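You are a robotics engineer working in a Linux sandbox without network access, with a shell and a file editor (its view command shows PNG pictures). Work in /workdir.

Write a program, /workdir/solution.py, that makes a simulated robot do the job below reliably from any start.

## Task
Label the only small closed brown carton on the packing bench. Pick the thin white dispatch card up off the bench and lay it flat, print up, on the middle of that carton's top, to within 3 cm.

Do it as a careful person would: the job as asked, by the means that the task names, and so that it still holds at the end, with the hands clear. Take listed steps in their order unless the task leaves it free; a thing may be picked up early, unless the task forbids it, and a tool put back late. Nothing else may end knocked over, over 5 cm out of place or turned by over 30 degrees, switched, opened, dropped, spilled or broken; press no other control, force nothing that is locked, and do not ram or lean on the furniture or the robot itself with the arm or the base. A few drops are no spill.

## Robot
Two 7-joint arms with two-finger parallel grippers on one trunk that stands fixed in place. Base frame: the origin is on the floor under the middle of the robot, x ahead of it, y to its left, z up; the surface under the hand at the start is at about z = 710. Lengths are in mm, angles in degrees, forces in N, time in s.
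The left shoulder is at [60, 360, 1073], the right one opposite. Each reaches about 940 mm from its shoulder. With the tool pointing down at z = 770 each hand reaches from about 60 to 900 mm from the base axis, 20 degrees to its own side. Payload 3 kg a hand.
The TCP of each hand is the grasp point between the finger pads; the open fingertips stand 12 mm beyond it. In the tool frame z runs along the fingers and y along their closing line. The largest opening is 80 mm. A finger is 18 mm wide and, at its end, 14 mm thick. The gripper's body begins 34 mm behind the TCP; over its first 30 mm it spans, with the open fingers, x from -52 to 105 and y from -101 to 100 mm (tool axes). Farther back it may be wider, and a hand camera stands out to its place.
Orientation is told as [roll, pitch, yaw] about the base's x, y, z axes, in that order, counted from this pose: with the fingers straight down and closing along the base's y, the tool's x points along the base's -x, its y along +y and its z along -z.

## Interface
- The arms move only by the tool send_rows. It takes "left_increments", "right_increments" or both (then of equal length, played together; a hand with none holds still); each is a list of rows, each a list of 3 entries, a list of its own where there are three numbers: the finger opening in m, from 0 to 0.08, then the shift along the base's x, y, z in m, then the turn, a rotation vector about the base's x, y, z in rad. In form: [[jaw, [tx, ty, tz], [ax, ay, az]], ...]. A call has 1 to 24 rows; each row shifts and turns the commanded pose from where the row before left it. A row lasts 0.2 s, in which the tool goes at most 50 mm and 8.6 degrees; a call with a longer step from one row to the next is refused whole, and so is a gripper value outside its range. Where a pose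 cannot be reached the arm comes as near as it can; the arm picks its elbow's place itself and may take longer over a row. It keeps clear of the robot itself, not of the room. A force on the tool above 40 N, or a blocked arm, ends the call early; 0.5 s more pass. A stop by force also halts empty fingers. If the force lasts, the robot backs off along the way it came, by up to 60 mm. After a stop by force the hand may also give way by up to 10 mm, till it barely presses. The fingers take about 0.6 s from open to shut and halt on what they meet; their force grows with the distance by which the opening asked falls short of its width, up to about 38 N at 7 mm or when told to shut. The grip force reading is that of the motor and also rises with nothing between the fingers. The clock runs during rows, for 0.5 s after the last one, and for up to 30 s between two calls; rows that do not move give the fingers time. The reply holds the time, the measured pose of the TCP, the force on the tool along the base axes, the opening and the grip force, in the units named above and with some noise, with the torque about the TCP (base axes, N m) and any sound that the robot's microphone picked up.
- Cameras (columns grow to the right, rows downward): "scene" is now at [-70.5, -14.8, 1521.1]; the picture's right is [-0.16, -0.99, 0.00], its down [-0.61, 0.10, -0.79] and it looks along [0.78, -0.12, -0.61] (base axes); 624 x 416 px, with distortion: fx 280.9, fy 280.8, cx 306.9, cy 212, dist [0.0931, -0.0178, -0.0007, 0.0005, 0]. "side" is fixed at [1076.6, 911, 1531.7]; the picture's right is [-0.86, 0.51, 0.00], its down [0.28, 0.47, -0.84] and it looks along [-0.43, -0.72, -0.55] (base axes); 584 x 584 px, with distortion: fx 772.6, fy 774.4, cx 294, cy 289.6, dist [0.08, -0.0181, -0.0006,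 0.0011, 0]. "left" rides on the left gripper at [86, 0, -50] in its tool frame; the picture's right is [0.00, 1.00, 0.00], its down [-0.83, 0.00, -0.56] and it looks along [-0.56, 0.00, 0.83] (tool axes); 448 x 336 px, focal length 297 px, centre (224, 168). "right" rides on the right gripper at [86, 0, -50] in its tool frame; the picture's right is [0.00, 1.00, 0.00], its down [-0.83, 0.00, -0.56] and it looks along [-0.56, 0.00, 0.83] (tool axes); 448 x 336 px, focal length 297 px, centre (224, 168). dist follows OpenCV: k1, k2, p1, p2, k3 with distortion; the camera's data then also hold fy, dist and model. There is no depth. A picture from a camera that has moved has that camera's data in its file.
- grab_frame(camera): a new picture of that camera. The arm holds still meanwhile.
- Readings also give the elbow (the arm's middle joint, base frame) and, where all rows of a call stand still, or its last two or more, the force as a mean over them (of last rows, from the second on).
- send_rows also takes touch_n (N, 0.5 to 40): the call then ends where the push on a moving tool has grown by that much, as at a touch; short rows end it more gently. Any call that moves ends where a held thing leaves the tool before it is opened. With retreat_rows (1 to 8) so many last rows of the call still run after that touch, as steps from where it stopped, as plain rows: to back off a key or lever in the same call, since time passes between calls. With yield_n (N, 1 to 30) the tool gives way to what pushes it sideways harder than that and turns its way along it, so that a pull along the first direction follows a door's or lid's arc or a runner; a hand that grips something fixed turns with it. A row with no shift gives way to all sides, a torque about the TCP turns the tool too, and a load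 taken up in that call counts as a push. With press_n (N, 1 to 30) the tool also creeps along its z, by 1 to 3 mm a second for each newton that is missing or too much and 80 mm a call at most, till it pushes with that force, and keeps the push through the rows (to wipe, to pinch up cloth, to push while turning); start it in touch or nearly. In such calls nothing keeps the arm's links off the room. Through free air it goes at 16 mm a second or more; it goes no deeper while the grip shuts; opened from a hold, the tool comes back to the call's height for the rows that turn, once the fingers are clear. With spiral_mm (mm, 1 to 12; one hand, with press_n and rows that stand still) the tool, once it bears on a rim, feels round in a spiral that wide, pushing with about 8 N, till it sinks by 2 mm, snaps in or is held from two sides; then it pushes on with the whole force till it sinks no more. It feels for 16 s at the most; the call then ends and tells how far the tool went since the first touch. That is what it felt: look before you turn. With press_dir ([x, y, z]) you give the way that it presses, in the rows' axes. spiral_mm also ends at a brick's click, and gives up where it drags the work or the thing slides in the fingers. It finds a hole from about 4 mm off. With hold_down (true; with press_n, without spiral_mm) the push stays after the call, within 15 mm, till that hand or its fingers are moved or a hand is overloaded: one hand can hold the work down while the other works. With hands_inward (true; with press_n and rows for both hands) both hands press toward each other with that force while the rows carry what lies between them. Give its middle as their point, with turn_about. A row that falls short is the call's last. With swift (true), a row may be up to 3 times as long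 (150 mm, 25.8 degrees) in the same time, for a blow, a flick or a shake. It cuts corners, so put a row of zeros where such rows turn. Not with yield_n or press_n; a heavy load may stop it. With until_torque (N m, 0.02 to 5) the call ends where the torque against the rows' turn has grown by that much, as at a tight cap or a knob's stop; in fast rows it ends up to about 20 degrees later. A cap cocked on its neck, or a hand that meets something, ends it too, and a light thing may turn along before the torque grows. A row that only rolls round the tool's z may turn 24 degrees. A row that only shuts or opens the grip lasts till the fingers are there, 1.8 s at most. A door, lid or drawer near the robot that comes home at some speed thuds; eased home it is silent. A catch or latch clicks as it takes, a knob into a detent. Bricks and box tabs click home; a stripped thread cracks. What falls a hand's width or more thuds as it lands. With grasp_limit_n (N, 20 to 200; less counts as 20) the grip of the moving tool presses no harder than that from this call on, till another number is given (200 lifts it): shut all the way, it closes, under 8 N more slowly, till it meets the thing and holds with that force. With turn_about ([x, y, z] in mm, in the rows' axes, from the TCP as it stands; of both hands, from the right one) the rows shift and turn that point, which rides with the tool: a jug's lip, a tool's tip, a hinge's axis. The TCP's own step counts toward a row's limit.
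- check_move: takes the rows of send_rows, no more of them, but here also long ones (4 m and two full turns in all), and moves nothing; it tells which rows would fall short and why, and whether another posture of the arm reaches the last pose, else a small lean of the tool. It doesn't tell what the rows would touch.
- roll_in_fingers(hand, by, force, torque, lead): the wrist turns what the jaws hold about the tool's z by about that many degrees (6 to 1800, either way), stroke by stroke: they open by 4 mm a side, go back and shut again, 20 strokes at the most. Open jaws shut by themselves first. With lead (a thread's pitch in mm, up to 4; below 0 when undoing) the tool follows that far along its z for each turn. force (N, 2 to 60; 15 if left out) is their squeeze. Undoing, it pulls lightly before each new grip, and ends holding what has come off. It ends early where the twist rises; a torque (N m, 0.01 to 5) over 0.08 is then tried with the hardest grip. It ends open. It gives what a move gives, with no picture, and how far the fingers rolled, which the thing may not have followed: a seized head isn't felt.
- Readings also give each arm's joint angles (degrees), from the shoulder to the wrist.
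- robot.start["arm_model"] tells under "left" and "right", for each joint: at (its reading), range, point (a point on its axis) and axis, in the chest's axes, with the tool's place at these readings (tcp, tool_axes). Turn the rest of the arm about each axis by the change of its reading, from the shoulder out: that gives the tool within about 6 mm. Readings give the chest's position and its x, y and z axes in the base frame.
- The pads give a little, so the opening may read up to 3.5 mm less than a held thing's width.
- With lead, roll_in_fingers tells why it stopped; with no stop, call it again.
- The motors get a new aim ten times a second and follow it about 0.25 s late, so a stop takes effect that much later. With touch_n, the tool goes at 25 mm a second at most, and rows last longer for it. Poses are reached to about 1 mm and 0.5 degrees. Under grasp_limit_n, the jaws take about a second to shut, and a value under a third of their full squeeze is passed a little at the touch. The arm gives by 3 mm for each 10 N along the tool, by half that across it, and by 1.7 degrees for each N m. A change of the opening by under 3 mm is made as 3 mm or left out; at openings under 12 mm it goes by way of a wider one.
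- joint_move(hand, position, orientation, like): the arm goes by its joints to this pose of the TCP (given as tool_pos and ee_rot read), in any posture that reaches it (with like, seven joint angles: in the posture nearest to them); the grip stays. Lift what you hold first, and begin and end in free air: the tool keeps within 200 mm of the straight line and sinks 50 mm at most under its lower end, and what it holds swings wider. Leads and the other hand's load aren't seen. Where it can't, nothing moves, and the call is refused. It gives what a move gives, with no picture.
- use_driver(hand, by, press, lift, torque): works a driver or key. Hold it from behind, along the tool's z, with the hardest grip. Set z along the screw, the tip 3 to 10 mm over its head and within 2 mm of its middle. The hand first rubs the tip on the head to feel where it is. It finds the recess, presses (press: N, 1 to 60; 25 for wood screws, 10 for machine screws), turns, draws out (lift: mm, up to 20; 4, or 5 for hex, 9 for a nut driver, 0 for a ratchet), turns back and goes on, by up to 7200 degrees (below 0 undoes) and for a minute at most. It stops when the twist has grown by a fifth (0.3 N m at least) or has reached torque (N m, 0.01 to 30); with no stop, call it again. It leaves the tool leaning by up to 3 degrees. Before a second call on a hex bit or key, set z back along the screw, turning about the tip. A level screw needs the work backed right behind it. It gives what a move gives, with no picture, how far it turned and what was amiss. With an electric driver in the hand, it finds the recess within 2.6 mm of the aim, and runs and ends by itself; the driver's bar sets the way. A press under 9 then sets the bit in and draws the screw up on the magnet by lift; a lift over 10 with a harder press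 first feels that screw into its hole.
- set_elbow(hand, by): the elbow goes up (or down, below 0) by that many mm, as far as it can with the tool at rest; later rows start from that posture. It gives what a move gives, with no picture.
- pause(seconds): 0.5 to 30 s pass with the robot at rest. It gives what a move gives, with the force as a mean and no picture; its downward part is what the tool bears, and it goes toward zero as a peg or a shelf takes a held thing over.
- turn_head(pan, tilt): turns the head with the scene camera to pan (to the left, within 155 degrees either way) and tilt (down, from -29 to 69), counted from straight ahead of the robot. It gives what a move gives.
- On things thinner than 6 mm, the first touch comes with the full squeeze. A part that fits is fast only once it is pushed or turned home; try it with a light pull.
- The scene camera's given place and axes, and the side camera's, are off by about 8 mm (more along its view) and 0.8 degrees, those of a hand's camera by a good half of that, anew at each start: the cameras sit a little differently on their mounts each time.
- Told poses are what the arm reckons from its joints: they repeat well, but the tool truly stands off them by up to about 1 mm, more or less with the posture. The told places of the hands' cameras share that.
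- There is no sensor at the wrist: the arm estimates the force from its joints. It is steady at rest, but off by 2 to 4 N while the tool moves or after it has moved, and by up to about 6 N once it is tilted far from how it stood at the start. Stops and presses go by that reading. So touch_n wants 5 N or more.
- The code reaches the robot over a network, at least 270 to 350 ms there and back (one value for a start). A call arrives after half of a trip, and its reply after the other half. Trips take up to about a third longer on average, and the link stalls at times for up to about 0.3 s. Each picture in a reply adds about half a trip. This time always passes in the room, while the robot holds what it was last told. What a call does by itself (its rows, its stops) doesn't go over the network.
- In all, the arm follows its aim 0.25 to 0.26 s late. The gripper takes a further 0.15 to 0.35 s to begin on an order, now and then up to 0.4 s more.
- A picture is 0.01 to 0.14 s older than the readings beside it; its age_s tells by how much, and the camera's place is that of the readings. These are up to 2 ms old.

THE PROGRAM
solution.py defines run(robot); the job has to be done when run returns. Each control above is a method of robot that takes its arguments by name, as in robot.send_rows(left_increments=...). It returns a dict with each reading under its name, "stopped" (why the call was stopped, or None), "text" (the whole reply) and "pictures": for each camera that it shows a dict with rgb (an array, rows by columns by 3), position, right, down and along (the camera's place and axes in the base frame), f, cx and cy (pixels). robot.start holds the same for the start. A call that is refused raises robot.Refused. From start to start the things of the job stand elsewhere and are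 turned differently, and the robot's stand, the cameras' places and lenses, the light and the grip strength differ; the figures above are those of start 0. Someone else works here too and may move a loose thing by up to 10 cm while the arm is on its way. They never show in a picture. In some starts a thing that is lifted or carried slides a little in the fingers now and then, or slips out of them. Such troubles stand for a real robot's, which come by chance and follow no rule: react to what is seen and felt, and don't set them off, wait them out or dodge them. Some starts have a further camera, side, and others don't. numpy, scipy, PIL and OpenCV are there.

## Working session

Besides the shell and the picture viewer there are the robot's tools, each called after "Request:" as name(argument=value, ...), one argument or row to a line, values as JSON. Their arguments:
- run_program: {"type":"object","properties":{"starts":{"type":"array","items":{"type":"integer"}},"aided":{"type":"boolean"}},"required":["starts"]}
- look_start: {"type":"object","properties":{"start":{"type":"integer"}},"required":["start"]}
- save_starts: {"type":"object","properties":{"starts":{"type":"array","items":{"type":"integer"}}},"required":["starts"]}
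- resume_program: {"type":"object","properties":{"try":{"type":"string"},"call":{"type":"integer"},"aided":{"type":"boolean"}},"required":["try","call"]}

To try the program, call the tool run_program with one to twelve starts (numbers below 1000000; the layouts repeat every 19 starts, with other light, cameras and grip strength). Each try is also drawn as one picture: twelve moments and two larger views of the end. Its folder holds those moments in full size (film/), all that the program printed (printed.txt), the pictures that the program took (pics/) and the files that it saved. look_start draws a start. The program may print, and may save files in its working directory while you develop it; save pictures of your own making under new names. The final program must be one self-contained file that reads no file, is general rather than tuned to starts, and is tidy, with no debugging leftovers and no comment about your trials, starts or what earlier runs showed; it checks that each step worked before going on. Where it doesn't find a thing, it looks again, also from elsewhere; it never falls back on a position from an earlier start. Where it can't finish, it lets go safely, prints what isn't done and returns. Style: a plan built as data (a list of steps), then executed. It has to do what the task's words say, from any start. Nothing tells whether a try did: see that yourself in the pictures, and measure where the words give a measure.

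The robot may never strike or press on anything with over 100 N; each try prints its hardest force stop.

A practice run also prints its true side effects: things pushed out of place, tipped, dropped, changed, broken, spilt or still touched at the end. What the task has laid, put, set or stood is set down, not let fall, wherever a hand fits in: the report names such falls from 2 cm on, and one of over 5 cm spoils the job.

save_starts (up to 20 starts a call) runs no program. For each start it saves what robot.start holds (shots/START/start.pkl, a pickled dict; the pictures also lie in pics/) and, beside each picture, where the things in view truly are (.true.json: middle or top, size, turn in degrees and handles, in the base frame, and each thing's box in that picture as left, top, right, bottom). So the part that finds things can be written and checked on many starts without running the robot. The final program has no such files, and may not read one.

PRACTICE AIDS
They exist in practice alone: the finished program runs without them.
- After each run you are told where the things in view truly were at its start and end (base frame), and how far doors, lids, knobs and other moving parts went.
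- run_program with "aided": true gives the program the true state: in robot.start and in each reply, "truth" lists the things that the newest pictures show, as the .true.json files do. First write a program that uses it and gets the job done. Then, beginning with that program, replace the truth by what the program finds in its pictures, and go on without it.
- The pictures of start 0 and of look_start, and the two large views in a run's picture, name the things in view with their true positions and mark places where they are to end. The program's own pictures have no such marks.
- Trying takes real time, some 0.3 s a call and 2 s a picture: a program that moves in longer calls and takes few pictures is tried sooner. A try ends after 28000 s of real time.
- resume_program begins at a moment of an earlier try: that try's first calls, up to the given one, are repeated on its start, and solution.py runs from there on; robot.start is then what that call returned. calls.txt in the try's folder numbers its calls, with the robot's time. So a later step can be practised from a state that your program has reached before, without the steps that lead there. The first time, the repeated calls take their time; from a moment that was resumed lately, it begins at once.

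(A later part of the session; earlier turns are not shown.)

```bash
cd /workdir; ls; ls runs; cat dev/mk.sh; cat dev/p1_vision.py
```

```text
dev
pics
runs
shots
solution.py
start0
002_start1
003_start1
004_start1
005_start1
006_start1
007_start1
008_start1
010_start0
010_start1
cd /workdir/dev; if [ "$1" = final ]; then cat p1_vision.py p2_job.py > ../solution.py; else cat p1_vision.py p2_job.py p3_dev.py $2 > ../solution.py; fi; python3 -m py_compile ../solution.py; rm -rf ../__pycache__
"""Lay the dispatch card, print up, on the middle of the small carton's top.

The card is too thin to pinch off the bench, so one hand slides it part way over the
bench's front edge. The left hand, held level, takes it by its faces and lays it down.
The right hand's camera watches every step. Lengths are in mm and angles in degrees.
"""
from collections import namedtuple

import cv2
import numpy as np
from scipy.optimize import least_squares, minimize
from scipy.spatial.transform import Rotation

# The job's things. A thing's own x runs along its short side.
CARD = np.array([105.0, 148.0])
CARTON = np.array([105.0, 142.0])
CARTON_HEIGHT = 91.0
BENCH_HEIGHT = 710.0
WORK_AREA = ((380.0, 1040.0), (-620.0, 640.0))
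TOLERANCE = 30.0

# The robot.
SHOULDERS = {"left": np.array([60.0, 360.0, 1073.0]), "right": np.array([60.0, -360.0, 1073.0])}
ARM_LENGTH, WRIST_OFFSET, TOOL_LENGTH = 719.0, 88.0, 207.0
FINGERTIP, FINGER_WIDTH, FINGER_THICKNESS, PALM = 12.0, 18.0, 15.0, 34.0
BODY = (np.array([[-52, -104], [40, -104], [40, 104], [-52, 104]], float),
        np.array([[40, -30], [108, -30], [108, 30], [40, 30]], float))
CAMERA_AT, CAMERA_SLANT = np.array([86.0, 0.0, -50.0]), 34.3
LEVEL_POSTURE = [70, 50, -10, 118, -110, 70, 80]
DOWN_POSTURE = [0, 0, 0, 135, 0, 45, 0]

# The way of working.
PRESS = 14.0            # N on the card while it is slid
STROKE = 140.0          # longest slide between two looks
GRIP_DEPTH = 18.0       # fingertips past the card's edge
TIP_ROOM = 15.0         # between the fingertips and the bench's edge at the grip
TRAVEL_HEIGHT = 225.0   # over the bench, for the TCP of a hand that travels
LAY_TILT, RAMP_TILT = 15.0, 35.0

UP = np.array([0.0, 0.0, 1.0])
DOWN_AXES = np.diag([-1.0, 1.0, -1.0])
CORNERS = np.array([[-0.5, -0.5], [0.5, -0.5], [0.5, 0.5], [-0.5, 0.5]])

Pose = namedtuple("Pose", "at axes")
Edge = namedtuple("Edge", "at inward")


# ---------------------------------------------------------------- geometry

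def turn(axis, degrees):
    return Rotation.from_rotvec(np.radians(degrees) * np.asarray(axis, float)).as_matrix()


def heading(degrees):
    return np.array([np.cos(np.radians(degrees)), np.sin(np.radians(degrees)), 0.0])


def bearing(vector):
    return float(np.degrees(np.arctan2(vector[1], vector[0])))


def wrap(degrees, period):
    return (degrees + period / 2) % period - period / 2


def gap(a, b):
    """Level distance between two points."""
    return float(np.hypot(a[0] - b[0], a[1] - b[1]))


def flat(x, y, z, yaw):
    return Pose(np.array([x, y, z], float), turn(UP, yaw))


def yaw_of(pose):
    return bearing(pose.axes[:, 0])


def place(pose, points):
    """Points given in a pose's own axes (two or three numbers each), in the base frame."""
    points = np.asarray(points, float)
    return pose.at + points @ pose.axes[:, :points.shape[-1]].T


def chain(outer, inner):
    return Pose(place(outer, inner.at), outer.axes @ inner.axes)


def inverse(pose):
    return Pose(-pose.at @ pose.axes, pose.axes.T)


def moved(pose, shift):
    return Pose(pose.at + shift, pose.axes)


def lifted_to(pose, height):
    return moved(pose, (height - pose.at[2]) * UP)


def shifted(pose, x, y, yaw, z=0.0):
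    """A pose moved along its own axes and turned about its own z."""
    return Pose(place(pose, [x, y, z]), pose.axes @ turn(UP, yaw))


def outline(pose, size):
    return place(pose, CORNERS * size)


def clearance(a, b):
    """The widest level gap that a side of either of two convex outlines leaves to the other."""
    a, b = np.asarray(a)[:, :2], np.asarray(b)[:, :2]
    sides = np.vstack([np.roll(a, 1, 0) - a, np.roll(b, 1, 0) - b])
    normals = sides[:, ::-1] * [1, -1] / np.maximum(np.hypot(*sides.T), 1e-9)[:, None]
    on_a, on_b = a @ normals.T, b @ normals.T
    return float(np.maximum(on_a.min(0) - on_b.max(0), on_b.min(0) - on_a.max(0)).max())


def lattice(size, count):
    """Evenly spread points in a centred rectangle."""
    steps = (np.arange(count) + 0.5) / count - 0.5
    return np.stack(np.meshgrid(steps, steps), -1).reshape(-1, 2) * size


# ---------------------------------------------------------------- pictures

def blur(image, sigma):
    return cv2.GaussianBlur(image, (0, 0), sigma)


class View:
    """A picture with its camera, and the colour maps that the finders work on."""

    def __init__(self, picture, on_hand, mount=np.zeros(6)):
        self.picture = picture
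        self.at, self.axes = self.camera(mount)
        self.focal = np.array([picture["f"], picture.get("fy", picture["f"])])
        self.centre = np.array([picture["cx"], picture["cy"]])
        self.lens = np.asarray(picture.get("dist", np.zeros(5)), float)
        rgb = np.asarray(picture["rgb"], np.float32) + 4
        self.open = np.ones(rgb.shape[:2], np.float32)
        if on_hand:
            rows, columns = np.indices(rgb.shape[:2])
            self.open[(rows - self.centre[1] > 0.22 * self.focal[1])
                      & (abs(columns - self.centre[0]) > 0.3 * self.focal[0])] = 0

        self.light = np.log(blur(rgb, 0.8))
        soft = np.log(blur(rgb, 1.3))
        red, yellow = soft[..., 0] - soft[..., 1], soft[..., 1] - soft[..., 2]
        coloured = (yellow > 0.3) & (red > -0.05) & (soft[..., 1] > np.log(50))
        if coloured.sum() < 500:
            coloured = yellow >= np.percentile(yellow, 95)
        wood_red, wood_yellow, wood_blue = (
            np.median(channel[coloured]) for channel in (red, yellow, soft[..., 2]))
        self.warm = np.clip((yellow - wood_yellow + 0.42) / 0.15, 0, 1)
        self.warm *= np.clip((red - wood_red + 0.13) / 0.05, 0, 1)
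        self.paper = (1 - self.warm) * np.clip((soft[..., 2] - wood_blue + 0.7) / 0.3, 0, 1)
        # Grain and shade shift the wood's red and yellow together; cardboard is redder than that.
        redder = red - wood_red - 0.18 * (yellow - wood_yellow)
        self.brown = self.warm * np.clip(blur(redder, 1.0) / 0.05 - 0.2, 0, 1)

    def camera(self, mount):
        """The camera's place and axes, corrected by a shift and a turn in its own axes."""
        axes = np.column_stack([self.picture[name] for name in ("right", "down", "along")])
        return (np.asarray(self.picture["position"], float) + axes @ mount[:3],
                axes @ Rotation.from_rotvec(mount[3:], degrees=True).as_matrix())

    def project(self, points, mount=None):
        at, axes = (self.at, self.axes) if mount is None else self.camera(mount)
        local = (points - at) @ axes
        plane = np.clip(local[..., :2] / np.maximum(local[..., 2:], 1.0), -1.6, 1.6)
        radius = (plane ** 2).sum(-1, keepdims=True)
        return plane * (1 + self.lens[0] * radius + self.lens[1] * radius ** 2) * self.focal + self.centre

    @staticmethod
    def read(image, pixels):
        grid = np.asarray(pixels, np.float32)
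        values = cv2.remap(image, grid if grid.ndim == 3 else grid[None], None, cv2.INTER_LINEAR,
                           borderMode=cv2.BORDER_REPLICATE)
        return values if grid.ndim == 3 else values[0]

    def sees(self, pixels):
        inside = ((pixels > 2) & (pixels < np.array(self.open.shape[::-1]) - 3)).all(-1)
        return inside & (self.read(self.open, pixels) > 0.99)

    def hide(self, points):
        """Leave out the part of the picture that a convex body with these corners covers."""
        hull = cv2.convexHull(np.round(self.project(points)).astype(np.int32))
        cv2.fillConvexPoly(self.open, hull, 0)

    def mean(self, image, points):
        """Mean of a map over those of the points that are in sight."""
        pixels = self.project(points)
        seen = self.sees(pixels)
        return float(self.read(image, pixels)[seen].mean()) if seen.any() else 0.0

    def steps(self, image, lines, middle, width):
        """Inside less outside value of a map along lines, and where that is in sight."""
        ends = self.project(np.asarray(lines))
        along = ends[:, 1] - ends[:, 0]
        inward = along[:, ::-1] * [1, -1] / np.maximum(np.hypot(*along.T), 1e-6)[:, None]
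        inward *= np.sign(((self.project(middle) - ends[:, 0]) * inward).sum(1))[:, None]
        pixels = ends[:, :1] + np.linspace(0.06, 0.94, 24)[:, None] * along[:, None]
        inner, outer = pixels + width * inward[:, None], pixels - width * inward[:, None]
        return self.read(image, inner) - self.read(image, outer), self.sees(pixels)


def climb(score, start, steps):
    """The nearest peak of a score, and its height."""
    start = np.asarray(start, float)
    simplex = np.vstack([start, start + np.diag(steps)])
    best = minimize(lambda numbers: -score(*numbers), start, method="Nelder-Mead",
                    options=dict(initial_simplex=simplex, xatol=0.1, fatol=1e-3, maxfev=250))
    return best.x, -best.fun


def peaks(scores, count, spacing):
    """Rows and columns of the highest, well separated peaks of a map."""
    scores = scores.copy()
    for _ in range(count):
        row, column = np.unravel_index(scores.argmax(), scores.shape)
        yield row, column
        cv2.circle(scores, (int(column), int(row)), spacing, -9.0, -1)


def plan_grid(area, cell):
    return np.stack(np.meshgrid(np.arange(*area[0], cell), np.arange(*area[1], cell)), -1)


def around(point, reach):
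    return tuple((value - reach, value + reach) for value in point[:2])


def sides(corners):
    return np.stack([corners, np.roll(corners, -1, 0)], 1)


# ---------------------------------------------------------------- finding the card

def card_steps(view, card, image, width):
    return view.steps(image, sides(outline(card, CARD)), card.at, width)


def fit_card(view, card, free_height=False):
    """The card's pose, moved in its plane till its outline lies on the picture's edges."""
    for sigma in (1.5, 0.3):
        blue = blur(view.light[..., 2], sigma)

        def score(*move):
            step, seen = card_steps(view, shifted(card, *move), blue, sigma + 0.8)
            return (np.tanh(step / 0.6) * seen).mean()

        steps = [2.0, 2.0, 2.0] + [4.0] * free_height
        card = shifted(card, *climb(score, np.zeros(len(steps)), steps)[0])
    return card


def card_support(view, card):
    """How much of the card's outline the picture bears out; 0 where it is not a card."""
    step, seen = card_steps(view, card, view.light[..., 2], 1.5)
    found = np.sort(((step > 0.08) & seen).mean(1))
    is_paper = view.mean(view.paper, place(card, lattice(CARD - 8, 12))) > 0.75
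    return float(found.mean()) if is_paper and found[1] > 0.4 else 0.0


def find_card(view, plane, area):
    """The card's pose in a plane, searched over an area of the plane's own x and y; or None."""
    cell = 3.0
    grid = plan_grid(around(np.mean(area, 1), np.ptp(area, 1).max() / 2 + 90), cell)
    pixels = view.project(place(plane, grid))
    seen = view.sees(pixels)
    down, across = np.gradient(blur(view.read(view.light[..., 2], pixels), 1.0))
    strength = seen / (np.hypot(down, across) + 0.06)
    # Summed over a rectangle, this gives the inward slope along its rim, less what is not paper.
    inflow = -np.gradient(down * strength, axis=0) - np.gradient(across * strength, axis=1)
    worth = (inflow * cell / (2 * CARD.sum())
             + np.where(seen, view.read(view.paper, pixels) - 1, -0.3) * cell ** 2 / CARD.prod())
    yaws = np.arange(-90.0, 90.0, 5.0)
    stencil = plan_grid(around((0, 0), 93), cell) + cell / 2
    scores = np.stack([
        cv2.filter2D(worth.astype(np.float32), -1, np.clip(
            (CARD / 2 - abs(stencil @ turn(UP, yaw)[:2, :2])) / cell + 0.5, 0, 1).prod(-1))
        for yaw in yaws])
    allowed = (abs(grid - np.mean(area, 1)) <= np.ptp(area, 1) / 2).all(-1)
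    fits = [fit_card(view, shifted(plane, *grid[peak], yaws[scores[:, peak[0], peak[1]].argmax()]))
            for peak in peaks(np.where(allowed, scores.max(0), -9).astype(np.float32), 3, 12)]
    best = max(fits, key=lambda card: card_support(view, card))
    return best if card_support(view, best) > 0.65 else None


def ink(view, card):
    """Share of the card's face that is print: fine marks darker than the paper around them."""
    grid = plan_grid([(-half, half) for half in CARD / 2 - 4], 1.0)
    pixels = view.project(place(card, grid))
    grey = view.read(view.light[..., 1], pixels)
    marks = cv2.morphologyEx(grey, cv2.MORPH_BLACKHAT, np.ones((9, 9), np.uint8)) > 0.15
    return float(marks[view.sees(pixels)].mean())


# ---------------------------------------------------------------- finding the carton

def carton_lines(view, carton):
    """The edges of the carton's silhouette, and its other edges that face the camera."""
    top = outline(carton, CARTON)
    foot = top - CARTON_HEIGHT * UP
    middles = (top + np.roll(top, -1, 0)) / 2
    facing = ((middles - carton.at) * (view.at - middles)).sum(1) > 0
    upright = np.stack([top, foot], 1)[facing != np.roll(facing, 1)]
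    return np.vstack([sides(top)[~facing], sides(foot)[facing], upright]), sides(top)[facing]


def carton_steps(view, carton, image, width):
    return view.steps(image, carton_lines(view, carton)[0], carton.at - CARTON_HEIGHT / 2 * UP, width)


def carton_score(view, carton, brown, width, sharp=0.0):
    """How well the carton's silhouette parts brown from the rest and lies on sharp edges."""
    rim, inner = carton_lines(view, carton)
    lines = np.vstack([rim, inner])
    middle = carton.at - CARTON_HEIGHT / 2 * UP
    lengths = np.hypot(*np.diff(view.project(lines), axis=1)[:, 0].T)
    step, seen = view.steps(brown, lines, middle, width)
    step[len(rim):] = 0
    if sharp:
        step += sharp * np.tanh(abs(view.steps(view.light, lines, middle, 1.2)[0].mean(-1)) / 0.3)
    return float((step * seen).mean(1) @ lengths / lengths[:len(rim)].sum())


def carton_support(view, carton):
    """How much of the carton's silhouette the picture bears out; 0 where it is not a carton."""
    rim = carton_lines(view, carton)[0]
    lengths = np.hypot(*np.diff(view.project(rim), axis=1)[:, 0].T)
    step, seen = carton_steps(view, carton, blur(view.brown, 1.0), 4.0)
    body = np.vstack([place(shifted(carton, 0, 0, 0, -depth), lattice(CARTON * 0.85, 6))
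                      for depth in (8, CARTON_HEIGHT / 2, CARTON_HEIGHT - 8)])
    is_brown = view.mean(np.maximum(view.brown, 1 - view.warm), body) > 0.6
    in_sight = max(seen.mean(1) @ lengths, 0.35 * lengths.sum())
    return float(((step > 0.2) & seen).mean(1) @ lengths / in_sight) * is_brown


def fit_carton(view, carton, coarse=True):
    """The pose of the carton's top, moved till the carton's edges lie on the picture's."""
    scale = view.focal[0] / np.linalg.norm(carton.at - view.at)
    stages = [(7 * scale, 9 * scale, 0.0, 10.0)] * coarse + [(1.5, 3.0, 0.5, 4.0), (0.5, 2.0, 1.5, 2.0)]
    for sigma, width, sharp, step in stages:
        brown = blur(view.brown, sigma)
        move, _ = climb(lambda *move: carton_score(view, shifted(carton, *move), brown, width, sharp),
                        np.zeros(3), [step] * 3)
        carton = shifted(carton, *move)
    return carton


def find_carton(view, bench, area):
    """The pose of the small carton's top, searched over an area of the bench; or None."""
    cell = 6.0
    grid = plan_grid(area, cell)
    pixels = view.project(place(flat(0, 0, bench + CARTON_HEIGHT / 2, 0), grid))
    brown = view.read(view.brown, pixels) * view.sees(pixels)
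    blobs = blur(brown, 30 / cell) - 0.7 * blur(brown, 80 / cell)
    fits = []
    for peak in peaks(blobs.astype(np.float32), 4, 15):
        if blobs[peak] < 0.15:
            break
        scale = view.focal[0] / np.linalg.norm([*grid[peak], bench] - view.at)
        soft = blur(view.brown, 9 * scale)
        guesses = [flat(*(grid[peak] + offset), bench + CARTON_HEIGHT, yaw)
                   for offset in lattice(60, 3) for yaw in range(0, 180, 15)]
        guesses.sort(key=lambda guess: -carton_score(view, guess, soft, 12 * scale))
        other = next(g for g in guesses if abs(wrap(yaw_of(g) - yaw_of(guesses[0]), 180)) > 40)
        pair = [fit_carton(view, guess) for guess in (guesses[0], other)]
        fits.append(max(pair, key=lambda fit: carton_score(view, fit, view.brown, 2.0, 1.0)))
    best = max(fits, key=lambda fit: carton_support(view, fit), default=None)
    return best if fits and carton_support(view, best) > 0.6 else None


# ---------------------------------------------------------------- finding the bench's edge

def find_edge(view, bench):
    """The bench's front edge, as the line where wood begins; or None."""
    cell = 2.0
    grid = plan_grid((WORK_AREA[0], around(view.at, 350)[1]), cell)
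    pixels = view.project(place(flat(0, 0, bench, 0), grid))
    seen, warm = view.sees(pixels), view.read(view.warm, pixels) > 0.5
    run = 8
    before = cv2.blur((seen & ~warm).astype(np.float32), (run, 1), anchor=(run - 1, 0))
    after = cv2.blur((seen & warm).astype(np.float32), (run, 1), anchor=(0, 0))
    begins = (before[:, :-1] > 0.8) & (after[:, 1:] > 0.8) & ~warm[:, :-1] & warm[:, 1:]
    rows = np.flatnonzero(begins.any(1))
    points = grid[rows, begins[rows].argmax(1)] + [cell / 2, 0]
    if len(points) < 50:
        return None
    on_line = []
    for slant in np.arange(-20.0, 20.1, 0.5):
        depths = points @ heading(slant)[:2]
        near = abs(depths[:, None] - depths) < 2.5
        on_line.append(points[near[near.sum(1).argmax()]])
    points = max(on_line, key=len)
    if len(points) < 50 or np.ptp(points[:, 1]) < 170:
        return None
    slope = np.polyfit(points[:, 1], points[:, 0], 1)[0]
    return Edge(np.array([*points.mean(0), bench]), heading(-np.degrees(np.arctan(slope))))


def fit_mount(sightings, bench):
    """The camera's shift and turn on its mount, from views of the card as it lay still.

    Gives these six numbers and the error that is left, in pixels.
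    """
    first = sightings[0][1]
    corners = []
    for view, card in sightings:
        half_turns = round((yaw_of(first) - yaw_of(card)) / 180)
        corners.append(view.project(outline(shifted(card, 0, 0, 180 * half_turns), CARD)))

    def errors(numbers):
        model = outline(flat(numbers[6], numbers[7], bench, numbers[8]), CARD)
        misses = [(view.project(model, numbers[:6]) - seen).ravel()
                  for (view, _), seen in zip(sightings, corners)]
        return np.concatenate(misses + [numbers[:3] / 10, numbers[3:6]])

    best = least_squares(errors, [0] * 6 + [*first.at[:2], yaw_of(first)])
    return best.x[:6], float(np.sqrt(np.mean(best.fun[:-6] ** 2)))
```

```bash
cd /workdir; cat dev/p2_job.py
```

```text
# ---------------------------------------------------------------- the hands

class Setback(Exception):
    """A step did not work out; the text says what was seen or felt."""


def down_axes(yaw, lean=0.0):
    """Fingers down, or leaning ahead from that."""
    return turn(UP, yaw) @ turn([0, 1, 0], -lean) @ DOWN_AXES


def level_axes(yaw, pitch=0.0):
    """Fingers level, one above the other, or pitched down from that."""
    return turn(UP, yaw) @ turn([0, 1, 0], pitch) @ np.array([[0, 0, 1], [1, 0, 0], [0, 1, 0]])


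def in_reach(side, pose, spare=12.0):
    flange = (place(pose, [0, 0, -TOOL_LENGTH]) - SHOULDERS[side]) @ pose.axes
    return np.hypot(flange[2], np.hypot(*flange[:2]) - WRIST_OFFSET) < ARM_LENGTH - spare


def outward(side, point):
    """The direction from a shoulder to a point."""
    return bearing(point - SHOULDERS[side])


def viewpoint(target, yaw, distance, elevation):
    """The tool's pose from which its camera looks down at a target."""
    axes = down_axes(yaw, 90 - elevation - CAMERA_SLANT + 3)
    sight = np.cos(np.radians(elevation)) * heading(yaw) - np.sin(np.radians(elevation)) * UP
    return Pose(target - distance * sight - axes @ CAMERA_AT, axes)


class Hand:
    """One arm, moved through poses in the base frame."""

    def __init__(self, robot, side):
        self.robot, self.side = robot, side
        self.reply = robot.start
        self.jaw = min(80.0, self.reading("gripper_width"))

    def reading(self, name):
        return self.reply[f"{self.side}_{name}"]

    @property
    def pose(self):
        turned = Rotation.from_euler("xyz", self.reading("ee_rot"), degrees=True).as_matrix()
        return Pose(np.array(self.reading("tool_pos"), float), turned @ DOWN_AXES)

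    @property
    def is_level(self):
        return abs(self.pose.axes[2, 1]) > 0.5

    def rows(self, path, speed=np.inf, spin=np.inf):
        rows, last = [], self.pose
        for pose in path:
            shift = pose.at - last.at
            twist = Rotation.from_matrix(pose.axes @ last.axes.T).as_rotvec()
            count = int(max(np.linalg.norm(shift) / speed, np.degrees(np.linalg.norm(twist)) / spin)) + 1
            rows += [[self.jaw / 1000, (shift / count / 1000).tolist(), (twist / count).tolist()]] * count
            last = pose
        return rows

    def send(self, rows, **options):
        for first in range(0, len(rows), 24):
            self.reply = self.robot.send_rows(**{f"{self.side}_increments": rows[first:first + 24]}, **options)
            if self.reply["stopped"]:
                raise Setback(f"the {self.side} hand was stopped: {self.reply['stopped']}")

    def can_follow(self, path):
        reply = self.robot.check_move(**{f"{self.side}_increments": self.rows(path)})
        return "fall short" not in reply["text"]

    def follow(self, path, speed=45.0, spin=8.0, **options):
        """Go through poses at so many mm and degrees a row, and make sure of the last."""
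        self.send(self.rows(path, speed, spin), **options)
        miss = np.linalg.norm(self.pose.at - path[-1].at)
        if miss > 12:
            raise Setback(f"the {self.side} hand ended {miss:.0f} mm short of its aim")

    def stay(self, count, **options):
        self.send([[self.jaw / 1000, [0, 0, 0], [0, 0, 0]]] * count, **options)

    def grip(self, opening):
        self.jaw = opening
        self.stay(3)

    def route(self, pose, height):
        """A path to a pose with fingers down that crosses the bench at a height or above it."""
        now = self.pose
        path = [lifted_to(now, max(now.at[2], height)), lifted_to(pose, max(pose.at[2], height)), pose]
        if Rotation.from_matrix(pose.axes @ now.axes.T).magnitude() > np.radians(120):
            middle = (path[0].at + path[1].at) / 2
            path.insert(1, Pose(middle, down_axes(outward(self.side, middle))))
        return path

    def change_posture(self, pose, like):
        angles = Rotation.from_matrix(pose.axes @ DOWN_AXES.T).as_euler("xyz", degrees=True)
        self.reply = self.robot.joint_move(hand=self.side, position=pose.at.tolist(),
                                           orientation=angles.tolist(), like=like)
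        if self.reply["stopped"] or np.linalg.norm(self.pose.at - pose.at) > 15:
            raise Setback(f"the {self.side} arm did not reach its new posture")


# ---------------------------------------------------------------- planning the moves

Stroke = namedtuple("Stroke", "side start shift")


def press_pose(point, yaw, lean):
    """The tool's pose with its fingertips just touching a point from above."""
    axes = down_axes(yaw, lean)
    low_rim = FINGERTIP * axes[:, 2] + np.sign(lean) * FINGER_WIDTH / 2 * axes[:, 0]
    return Pose(point - low_rim, axes)


def plan_stroke(card, shift, obstacle=None):
    """A hand and its pose for pressing on the card and sliding it by a shift; or None."""
    options = []
    for side in SHOULDERS:
        ahead = outward(side, card.at)
        for lean in (0.0, 20.0, 35.0):
            for yaw in ahead + np.arange(-90.0, 91.0, 15.0):
                for spot in place(card, lattice(CARD - 30, 3)):
                    # The fingers creep ahead over the card, so they start behind its middle.
                    lead = (spot - card.at) @ shift / np.linalg.norm(shift)
                    cost = (200 * (side == "left") + 3 * lean + 0.2 * abs(yaw - ahead)
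                            + 0.3 * gap(spot, card.at) + 2 * abs(lead + 25))
                    options.append((cost, side, spot, yaw, lean))
    for _, side, spot, yaw, lean in sorted(options, key=lambda option: option[0]):
        start = press_pose(spot, yaw, lean)
        if not all(in_reach(side, moved(start, way)) for way in (0, shift, 110 * UP)):
            continue
        if obstacle is None or all(
                clearance(place(moved(start, share * shift), np.c_[part, [-depth] * 4]), obstacle) > 14
                for part in BODY for depth in (PALM, 90) for share in np.linspace(0, 1, 5)):
            return Stroke(side, start, shift)
    return None


def grip_pose(card, yaw):
    """The level tool's pose on a line through the card's middle, with the card's edge in its jaws."""
    ahead = heading(yaw)
    to_rim = np.min(CARD / 2 / np.maximum(abs(ahead @ card.axes[:, :2]), 1e-6))
    return Pose(card.at - (to_rim - GRIP_DEPTH + FINGERTIP) * ahead, level_axes(yaw))


def tip_room(tool, edge):
    """How far the fingertips stay in front of the bench's edge."""
    tips = place(tool, [[side * FINGER_WIDTH / 2, 0, FINGERTIP] for side in (-1, 1)])
    return float(((edge.at - tips) @ edge.inward).min())


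def lay_path(held, carton, yaw):
    """The tool's poses for laying a held card on the carton, and for getting out from under it.

    The card goes down far edge first. The lower finger then tilts into a ramp and backs away.
    """
    face_up = 1 if held.axes[1, 2] > 0 else -1
    level = Pose(np.zeros(3), level_axes(yaw) @ np.diag([face_up, face_up, 1]))
    card = chain(level, held)
    ahead = heading(yaw_of(card) + 90 * round(wrap(yaw - yaw_of(card), 360) / 90))
    hinge = np.cross(UP, ahead)
    tips = place(level, [0, 0, FINGERTIP]) - card.at
    far = (outline(card, CARD) - card.at) @ ahead
    height = max((far.max() - tips @ ahead) * np.sin(np.radians(LAY_TILT)) + 2.5, 23.0)

    def tool(tilt, back, above, opening):
        axes = turn(hinge, tilt) @ level.axes
        pad = lifted_to(moved(carton, tips + (4 - back) * ahead), carton.at[2] + above).at
        return Pose(pad - axes @ [0, -face_up * opening / 2, FINGERTIP], axes)

    low = FINGER_THICKNESS * np.cos(np.radians(RAMP_TILT)) + 6
    depth = far.max() + tips @ ahead
    path = [tool(LAY_TILT, 0, height, 0), tool(LAY_TILT, 0, height, 12),
            tool(RAMP_TILT, depth / 3, low, 36), tool(RAMP_TILT, depth + 35, low, 36)]
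    # The palm must stay off the carton's side.
    palm = place(path[0], [[x, -face_up * (height + 5), -PALM - back] for x, back in
                           ((-52, 0), (52, 0), (52, 100), (-52, 100))])
    setback = max(0.0, 6 - clearance(palm, outline(carton, CARTON)))
    return [moved(pose, -setback * heading(yaw)) for pose in path], setback


def lay_options(held, carton):
    """Costs and headings for laying the card, the best first; square to the carton is best."""
    ahead = outward("left", carton.at)
    options = []
    for yaw in ahead + np.arange(12.0, 76.0, 1.5):
        path, setback = lay_path(held, carton, yaw)
        if all(in_reach("left", pose) for pose in path):
            skew = wrap(yaw_of(chain(path[0], held)) - yaw_of(carton), 180)
            crosswise = abs(skew) > 45
            options.append((abs(wrap(skew, 90)) + 8 * crosswise + setback + 0.1 * abs(yaw - ahead - 25), yaw))
    return sorted(options)


def grip_yaws(card, edge, carton):
    """Headings for taking the card at the bench's edge, the best first."""
    options = []
    for slant in np.arange(-20.0, 26.0, 5.0):
        yaw = bearing(edge.inward) + slant
        tool = grip_pose(card, yaw)
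        lays = lay_options(chain(inverse(tool), card), carton)
        options.append(((lays[0][0] if lays else 99) + 0.3 * abs(slant), yaw))
    return [yaw for _, yaw in sorted(options)]


def can_grip(tool):
    """Whether the left arm, with its elbow turned in, reaches a level pose."""
    return in_reach("left", tool, 30) and bearing(tool.axes[:, 2]) > outward("left", tool.at) + 18


def plan_slide(card, edge, carton, yaw):
    """The next stroke on the card's way to a place where it overhangs the edge; or None."""
    tool = grip_pose(card, yaw)
    out = (tip_room(tool, edge) - TIP_ROOM) * edge.inward
    along = np.cross(UP, edge.inward)
    obstacle = outline(carton, CARTON)
    room = min(10.0, clearance(outline(card, CARD), obstacle) - 2)
    for sideways in sorted(np.arange(-700.0, 701.0, 20.0), key=abs):
        whole = out + sideways * along
        if not can_grip(moved(tool, whole)) or clearance(outline(moved(card, whole), CARD), obstacle) < 60:
            continue
        for corner in (whole / 2, sideways * along, out):
            legs = [whole] if np.allclose(corner, whole / 2) else [corner, whole - corner]
            legs = [leg for leg in legs if np.linalg.norm(leg) > 3]
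            strokes, at = [], card
            for leg in legs:
                count = int(np.linalg.norm(leg) / STROKE) + 1
                for _ in range(count):
                    free = all(clearance(outline(moved(at, share * leg / count), CARD), obstacle) > room
                               for share in np.linspace(0, 1, 6))
                    strokes.append(free and all(strokes) and plan_stroke(at, leg / count, obstacle))
                    at = moved(at, leg / count)
            if strokes and all(strokes):
                return strokes[0]
    return None


# ---------------------------------------------------------------- the job

class Job:
    """What is known of the bench, and the steps that work on it."""

    def __init__(self, robot):
        self.robot = robot
        self.hands = {side: Hand(robot, side) for side in SHOULDERS}
        self.left, self.right = self.hands["left"], self.hands["right"]
        self.mount = None       # correction of the right camera
        self.bench = BENCH_HEIGHT
        self.edge = None
        self.carton = None      # pose of its top
        self.card = None
        self.card_on = None     # "bench", "hand" or "carton"
        self.held = None        # the card's pose in the left tool's axes
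        self.print_up = True

    # -- looking

    def snap(self, camera):
        picture = self.robot.grab_frame(camera=camera)["pictures"][camera]
        mount = self.mount if camera == "right" and self.mount is not None else np.zeros(6)
        return View(picture, camera in self.hands, mount)

    def look_at(self, target, swing=40.0, distance=380.0, elevation=52.0):
        """A view of a target by the right camera, from as near to the wished place as it gets.

        The swing is how far the line of sight is turned to the left from the arm's direction.
        """
        ahead = outward("right", target)
        lowest = self.bench + (410 if self.left.is_level else TRAVEL_HEIGHT)
        options = [(abs(yaw) + 0.1 * more + 1.2 * abs(lower), viewpoint(
            target, ahead + swing + yaw, distance + more, elevation - lower))
            for yaw in range(-80, 81, 10) for more in range(0, 401, 40) for lower in (-8, 0, 6, 12, 18)]
        poses = [pose for _, pose in sorted(options, key=lambda option: option[0])
                 if pose.at[2] > lowest and pose.at[0] > 300 and in_reach("right", pose, 25)]
        self.right.jaw = 80.0
        for pose in poses[:60:4]:
            path = self.right.route(pose, lowest)
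            if self.right.can_follow(path):
                self.right.follow(path)
                return self.snap("right")
        raise Setback("the right hand found no place to look from")

    def look_past_left_hand(self, target, yaw, extra=0.0):
        """A view of a target from the side of the level left hand, whose heading is given."""
        return self.look_at(target, yaw + 80 - extra - outward("right", target), 420.0, 50.0)

    def overviews(self):
        """Views of the whole bench, from one place after another."""
        for pan, tilt in ((0, 42), (15, 50)):
            self.robot.turn_head(pan=pan, tilt=tilt)
            yield self.snap("scene")
        for x, y, swing in ((700, -250, 0), (720, 50, 20), (720, 320, 0), (800, 100, 60)):
            yield self.look_at(np.array([x, y, self.bench]), swing, 560.0)
        yield self.snap("left")

    def track(self, finder, known, swing=40.0):
        """Find a thing in a close view: where it was last seen, else wherever overviews show it."""
        def guesses():
            if known is not None:
                yield known
            for view in self.overviews():
                yield finder(view, WORK_AREA)

        for guess in guesses():
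            if guess is None:
                continue
            for other_side in (0, -50):
                view = self.look_at(guess.at, swing + other_side)
                found = finder(view, around(guess.at, 130))
                if found is not None and gap(found.at, guess.at) > 50:
                    view = self.look_at(found.at, swing + other_side)
                    found = finder(view, around(found.at, 40))
                if found is not None:
                    return found, view
        return None, None

    def card_on_bench(self, view, area):
        return find_card(view, flat(0, 0, self.bench, 0), area)

    def card_on_carton(self, view):
        return find_card(view, flat(0, 0, self.carton.at[2], 0), around(self.carton.at, 75))

    def card_in_hand(self, view):
        """Whether the card is seen in the left hand; notes how it sits there."""
        plane = chain(self.left.pose, self.held)
        card = find_card(view, plane, around((0, 0), 45))
        if card is not None:
            half_turns = round(yaw_of(chain(inverse(plane), card)) / 180)
            self.card = shifted(card, 0, 0, 180 * half_turns)
            self.held = chain(inverse(self.left.pose), self.card)
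        return card is not None

    def see_card_on_bench(self, swing=40.0):
        self.card, view = self.track(self.card_on_bench, self.card, swing)
        if self.card is None:
            raise Setback("the card was not found")
        self.card_on = "bench"
        return view

    def see_carton(self):
        self.carton, view = self.track(lambda view, area: find_carton(view, self.bench, area), self.carton)
        if self.carton is None:
            raise Setback("the small carton was not found")
        return view

    def hide_left_hand(self, view):
        """Leave the left hand and the card out of a view."""
        view.hide(outline(self.card, CARD + 8))
        view.hide(place(self.left.pose, [[x, y, z] for x in (-45, 45) for y in (-104, 104) for z in (-PALM, -200)]))

    # -- moving

    def park(self, hand):
        """Put a hand aside, fingers down."""
        sideways = np.sign(SHOULDERS[hand.side][1])
        rest = Pose(np.array([420.0, 520 * sideways, self.bench + 320]), down_axes(0))
        if hand.is_level:
            hand.follow([lifted_to(hand.pose, max(hand.pose.at[2], self.bench + TRAVEL_HEIGHT + 40))])
            self.park(self.right)
            hand.change_posture(rest, DOWN_POSTURE)
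        elif np.linalg.norm(hand.pose.at - rest.at) > 10:
            hand.follow(hand.route(rest, self.bench + TRAVEL_HEIGHT))

    def slide(self, stroke):
        """Press the fingertips on the card and draw it along. Gives the height that they felt."""
        hand = self.hands[stroke.side]
        if hand is self.left:
            self.park(self.right)
        hand.jaw = 24.0
        path = hand.route(moved(stroke.start, 110 * UP), self.bench + TRAVEL_HEIGHT)
        if not in_reach(hand.side, path[-2]):
            del path[-2]
        hand.follow(path)
        hand.follow([moved(stroke.start, 15 * UP)], speed=25)
        hand.follow([moved(stroke.start, 2 * UP)], speed=4)
        press = dict(press_n=PRESS, press_dir=[0, 0, -1])
        try:
            for _ in range(3):
                hand.stay(5, **press)
                if hand.reading("contact_force")[2] > PRESS / 2:
                    break
            else:
                raise Setback("the fingertips felt no card under them")
            felt = self.card.at[2] + hand.pose.at[2] - stroke.start.at[2]
            hand.send(hand.rows([moved(hand.pose, stroke.shift)], speed=4), **press)
        finally:
            hand.send(hand.rows([moved(hand.pose, 20 * UP)], speed=7))
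            hand.follow([moved(hand.pose, 100 * UP)])
        if hand is self.left:
            self.park(hand)
        return felt

    # -- the steps

    def clear_view(self):
        for hand in self.hands.values():
            hand.jaw = 80.0
        self.park(self.left)
        self.park(self.right)

    def gauge_camera(self):
        """Correct the right camera's place and aim by views of the card from several sides."""
        self.see_card_on_bench()
        sightings = []
        for wish in ((85, 340, 56), (15, 520, 44), (-50, 300, 58)):
            view = self.look_at(self.card.at, *wish)
            card = self.card_on_bench(view, around(self.card.at, 40))
            if card is None:
                raise Setback("the card is not where it was just seen")
            sightings.append((view, fit_card(view, card, free_height=True)))
        mount, error = fit_mount(sightings, self.bench)
        if error > 1.0 or np.linalg.norm(mount[:3]) > 20 or np.linalg.norm(mount[3:]) > 2.5:
            raise Setback("the views of the card do not agree")
        self.mount = mount

    def measure_edge(self):
        """Find the bench's front edge, at last from above it, where its front face is hidden."""
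        for view in self.overviews():
            rough = find_edge(view, self.bench)
            if rough is None:
                continue
            for y in (-150, -50):
                target = np.array([rough.at[0] + 45, y, self.bench])
                view = self.look_at(target, 90 - outward("right", target), 400.0)
                edge = find_edge(view, self.bench)
                if edge is not None and (view.at - edge.at) @ edge.inward > -15:
                    self.edge = edge
                    return
                rough = edge or rough
        raise Setback("the bench's front edge was not found")

    def take_stock(self):
        """Find the carton, and the card: in the hand, on the carton or on the bench."""
        if self.card_on == "hand":
            self.left.follow([lifted_to(self.left.pose, self.bench + TRAVEL_HEIGHT)], speed=15)
            if self.still_held():
                return
            self.card_on = None
        self.park(self.left)
        if self.card is not None:
            self.card = flat(*self.card.at[:2], self.bench, 0)
        view = self.see_carton()
        card = self.card_on_carton(view)
        if card is not None:
            self.card, self.card_on = card, "carton"
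        else:
            self.see_card_on_bench()

    def still_held(self):
        yaw = bearing(self.left.pose.axes[:, 2])
        return any(self.card_in_hand(self.look_past_left_hand(chain(self.left.pose, self.held).at, yaw, extra))
                   for extra in (0, 25))

    def ready_yaws(self):
        """The headings with which the left hand can take the card where it lies."""
        def ready(tool):
            return can_grip(tool) and tip_room(tool, self.edge) > TIP_ROOM - 6
        if clearance(outline(self.card, CARD), outline(self.carton, CARTON)) < 40:
            return []
        return [yaw for yaw in grip_yaws(self.card, self.edge, self.carton) if ready(grip_pose(self.card, yaw))]

    def slide_to_edge(self):
        for _ in range(12):
            yaws = grip_yaws(self.card, self.edge, self.carton)
            if yaws[0] in self.ready_yaws():
                return
            strokes = (plan_slide(self.card, self.edge, self.carton, yaw) for yaw in yaws)
            stroke = next(filter(None, strokes), None)
            if stroke is None:
                break
            self.bench_felt = self.slide(stroke)
            self.card = moved(self.card, stroke.shift)
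            self.see_card_on_bench()
        if not self.ready_yaws():
            raise Setback("the card could not be brought to the bench's edge")

    def take_card(self):
        """Come in level under and over the overhanging edge, shut the jaws and lift."""
        self.left.jaw = 50.0
        yaw = self.ready_yaws()[0]
        self.look_past_left_hand(self.card.at, yaw)
        self.left.grip(50.0)
        above = Pose(moved(grip_pose(self.card, yaw), 260 * UP).at - 30 * heading(yaw), level_axes(yaw, 22))
        self.left.change_posture(above, LEVEL_POSTURE)
        for yaw in self.ready_yaws():
            tool = moved(grip_pose(self.card, yaw), 1.0 * UP)
            # Pitched down, the wrist passes over the robot's stand.
            before = Pose(tool.at - 42 * heading(yaw) + 5 * UP, level_axes(yaw, 22))
            if self.left.can_follow([moved(before, 200 * UP), before, tool]):
                break
        else:
            raise Setback("the left hand cannot reach the card's edge")
        self.left.follow([moved(before, 200 * UP), moved(before, 50 * UP)], speed=35)
        self.left.follow([before], speed=12)
        card = self.card_on_bench(self.snap("right"), around(self.card.at, 40))
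        if card is None or gap(card.at, self.card.at) > 6:
            raise Setback("the card has moved from the bench's edge")
        self.left.follow([tool], speed=5, spin=3, touch_n=12)
        self.left.follow([tool])
        self.left.grip(0.0)
        self.card_on, self.held = "hand", chain(inverse(self.left.pose), moved(self.card, 0.5 * UP))
        inward = self.edge.inward
        self.left.follow([moved(tool, 35 * UP), moved(tool, 45 * UP + 30 * inward),
                          moved(tool, 115 * UP + 30 * inward)], speed=12)
        self.left.follow([moved(tool, TRAVEL_HEIGHT * UP + 30 * inward)], speed=20)
        if not self.still_held():
            raise Setback("the card did not come up with the hand")

    def carry_card(self):
        """Bring the card over the carton, and follow the carton if it has moved."""
        for _ in range(4):
            for _, yaw in lay_options(self.held, self.carton)[:30:2]:
                path = lay_path(self.held, self.carton, yaw)[0]
                above = lifted_to(path[0], self.bench + TRAVEL_HEIGHT)
                if self.left.can_follow([above] + path):
                    break
            else:
                raise Setback("the left hand cannot reach the carton's top")
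            self.look_past_left_hand(self.carton.at + 30 * UP, yaw)
            self.left.follow([above], speed=20, spin=4)
            view = self.snap("right")
            if not self.card_in_hand(view):
                raise Setback("the card is not seen in the hand")
            self.hide_left_hand(view)
            carton = find_carton(view, self.bench, around(self.carton.at, 130))
            if carton is None:
                self.see_carton()
                continue
            stayed = gap(carton.at, self.carton.at) < 12 and abs(wrap(yaw_of(carton) - yaw_of(self.carton), 180)) < 8
            if stayed:
                self.lay_yaw = yaw
                return
            self.carton = carton
        raise Setback("the carton's place did not settle")

    def lay_card(self):
        for _ in range(3):
            down, opened, ramp, away = lay_path(self.held, self.carton, self.lay_yaw)[0]
            self.left.follow([lifted_to(down, max(self.left.pose.at[2], down.at[2] + 12)), moved(down, 12 * UP)], speed=12)
            view = self.snap("right")
            if not self.card_in_hand(view):
                raise Setback("the card is not seen in the hand")
            self.hide_left_hand(view)
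            if carton_support(view, self.carton) < 0.3:
                raise Setback("the carton is not seen under the card")
            if gap(lay_path(self.held, self.carton, self.lay_yaw)[0][0].at, down.at) < 5:
                break
        self.left.follow([down], speed=3, touch_n=8)
        self.left.jaw = 12.0
        self.left.follow([opened], speed=2)
        self.card_on = None
        for share in np.linspace(0.25, 1, 4):
            self.left.jaw = 12 + 24 * share
            twist = Rotation.from_matrix(ramp.axes @ opened.axes.T).as_rotvec()
            self.left.follow([Pose(opened.at + share * (ramp.at - opened.at),
                                   Rotation.from_rotvec(share * twist).as_matrix() @ opened.axes)], speed=2.5, spin=2)
        self.left.follow([away], speed=4)
        self.left.follow([moved(away, 130 * UP - 30 * heading(self.lay_yaw))], speed=25)
        self.park(self.left)

    def check_result(self):
        view = self.look_at(self.carton.at)
        self.card = self.card_on_carton(view)
        if self.card is None:
            raise Setback("the card is not seen lying on the carton")
        self.card_on = "carton"
        view.hide(outline(self.card, CARD + 8))
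        self.seen_last = fit_carton(view, self.carton, coarse=False)
        print("offset", gap(self.card.at, self.carton.at), gap(self.card.at, self.seen_last.at), ink(view, self.card), carton_support(view, self.carton))


Step = namedtuple("Step", "aim action needed")

PLAN = [
    Step("clear the view", Job.clear_view, lambda job: job.mount is None),
    Step("gauge the camera", Job.gauge_camera, lambda job: job.mount is None),
    Step("find the bench's front edge", Job.measure_edge, lambda job: job.edge is None),
    Step("find the carton and the card", Job.take_stock, lambda job: True),
    Step("slide the card over the bench's edge", Job.slide_to_edge, lambda job: job.card_on == "bench"),
    Step("take the card by its faces", Job.take_card, lambda job: job.card_on == "bench"),
    Step("carry the card to the carton", Job.carry_card, lambda job: job.card_on == "hand"),
    Step("lay the card down", Job.lay_card, lambda job: job.card_on == "hand"),
    Step("check the result", Job.check_result, lambda job: True),
]


def run(robot):
    job = Job(robot)
    for _ in range(4):
        try:
            for step in PLAN:
                if step.needed(job):
                    step.action(job)
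            return
        except (Setback, robot.Refused) as trouble:
            print(f"Could not {step.aim}: {trouble}")
```

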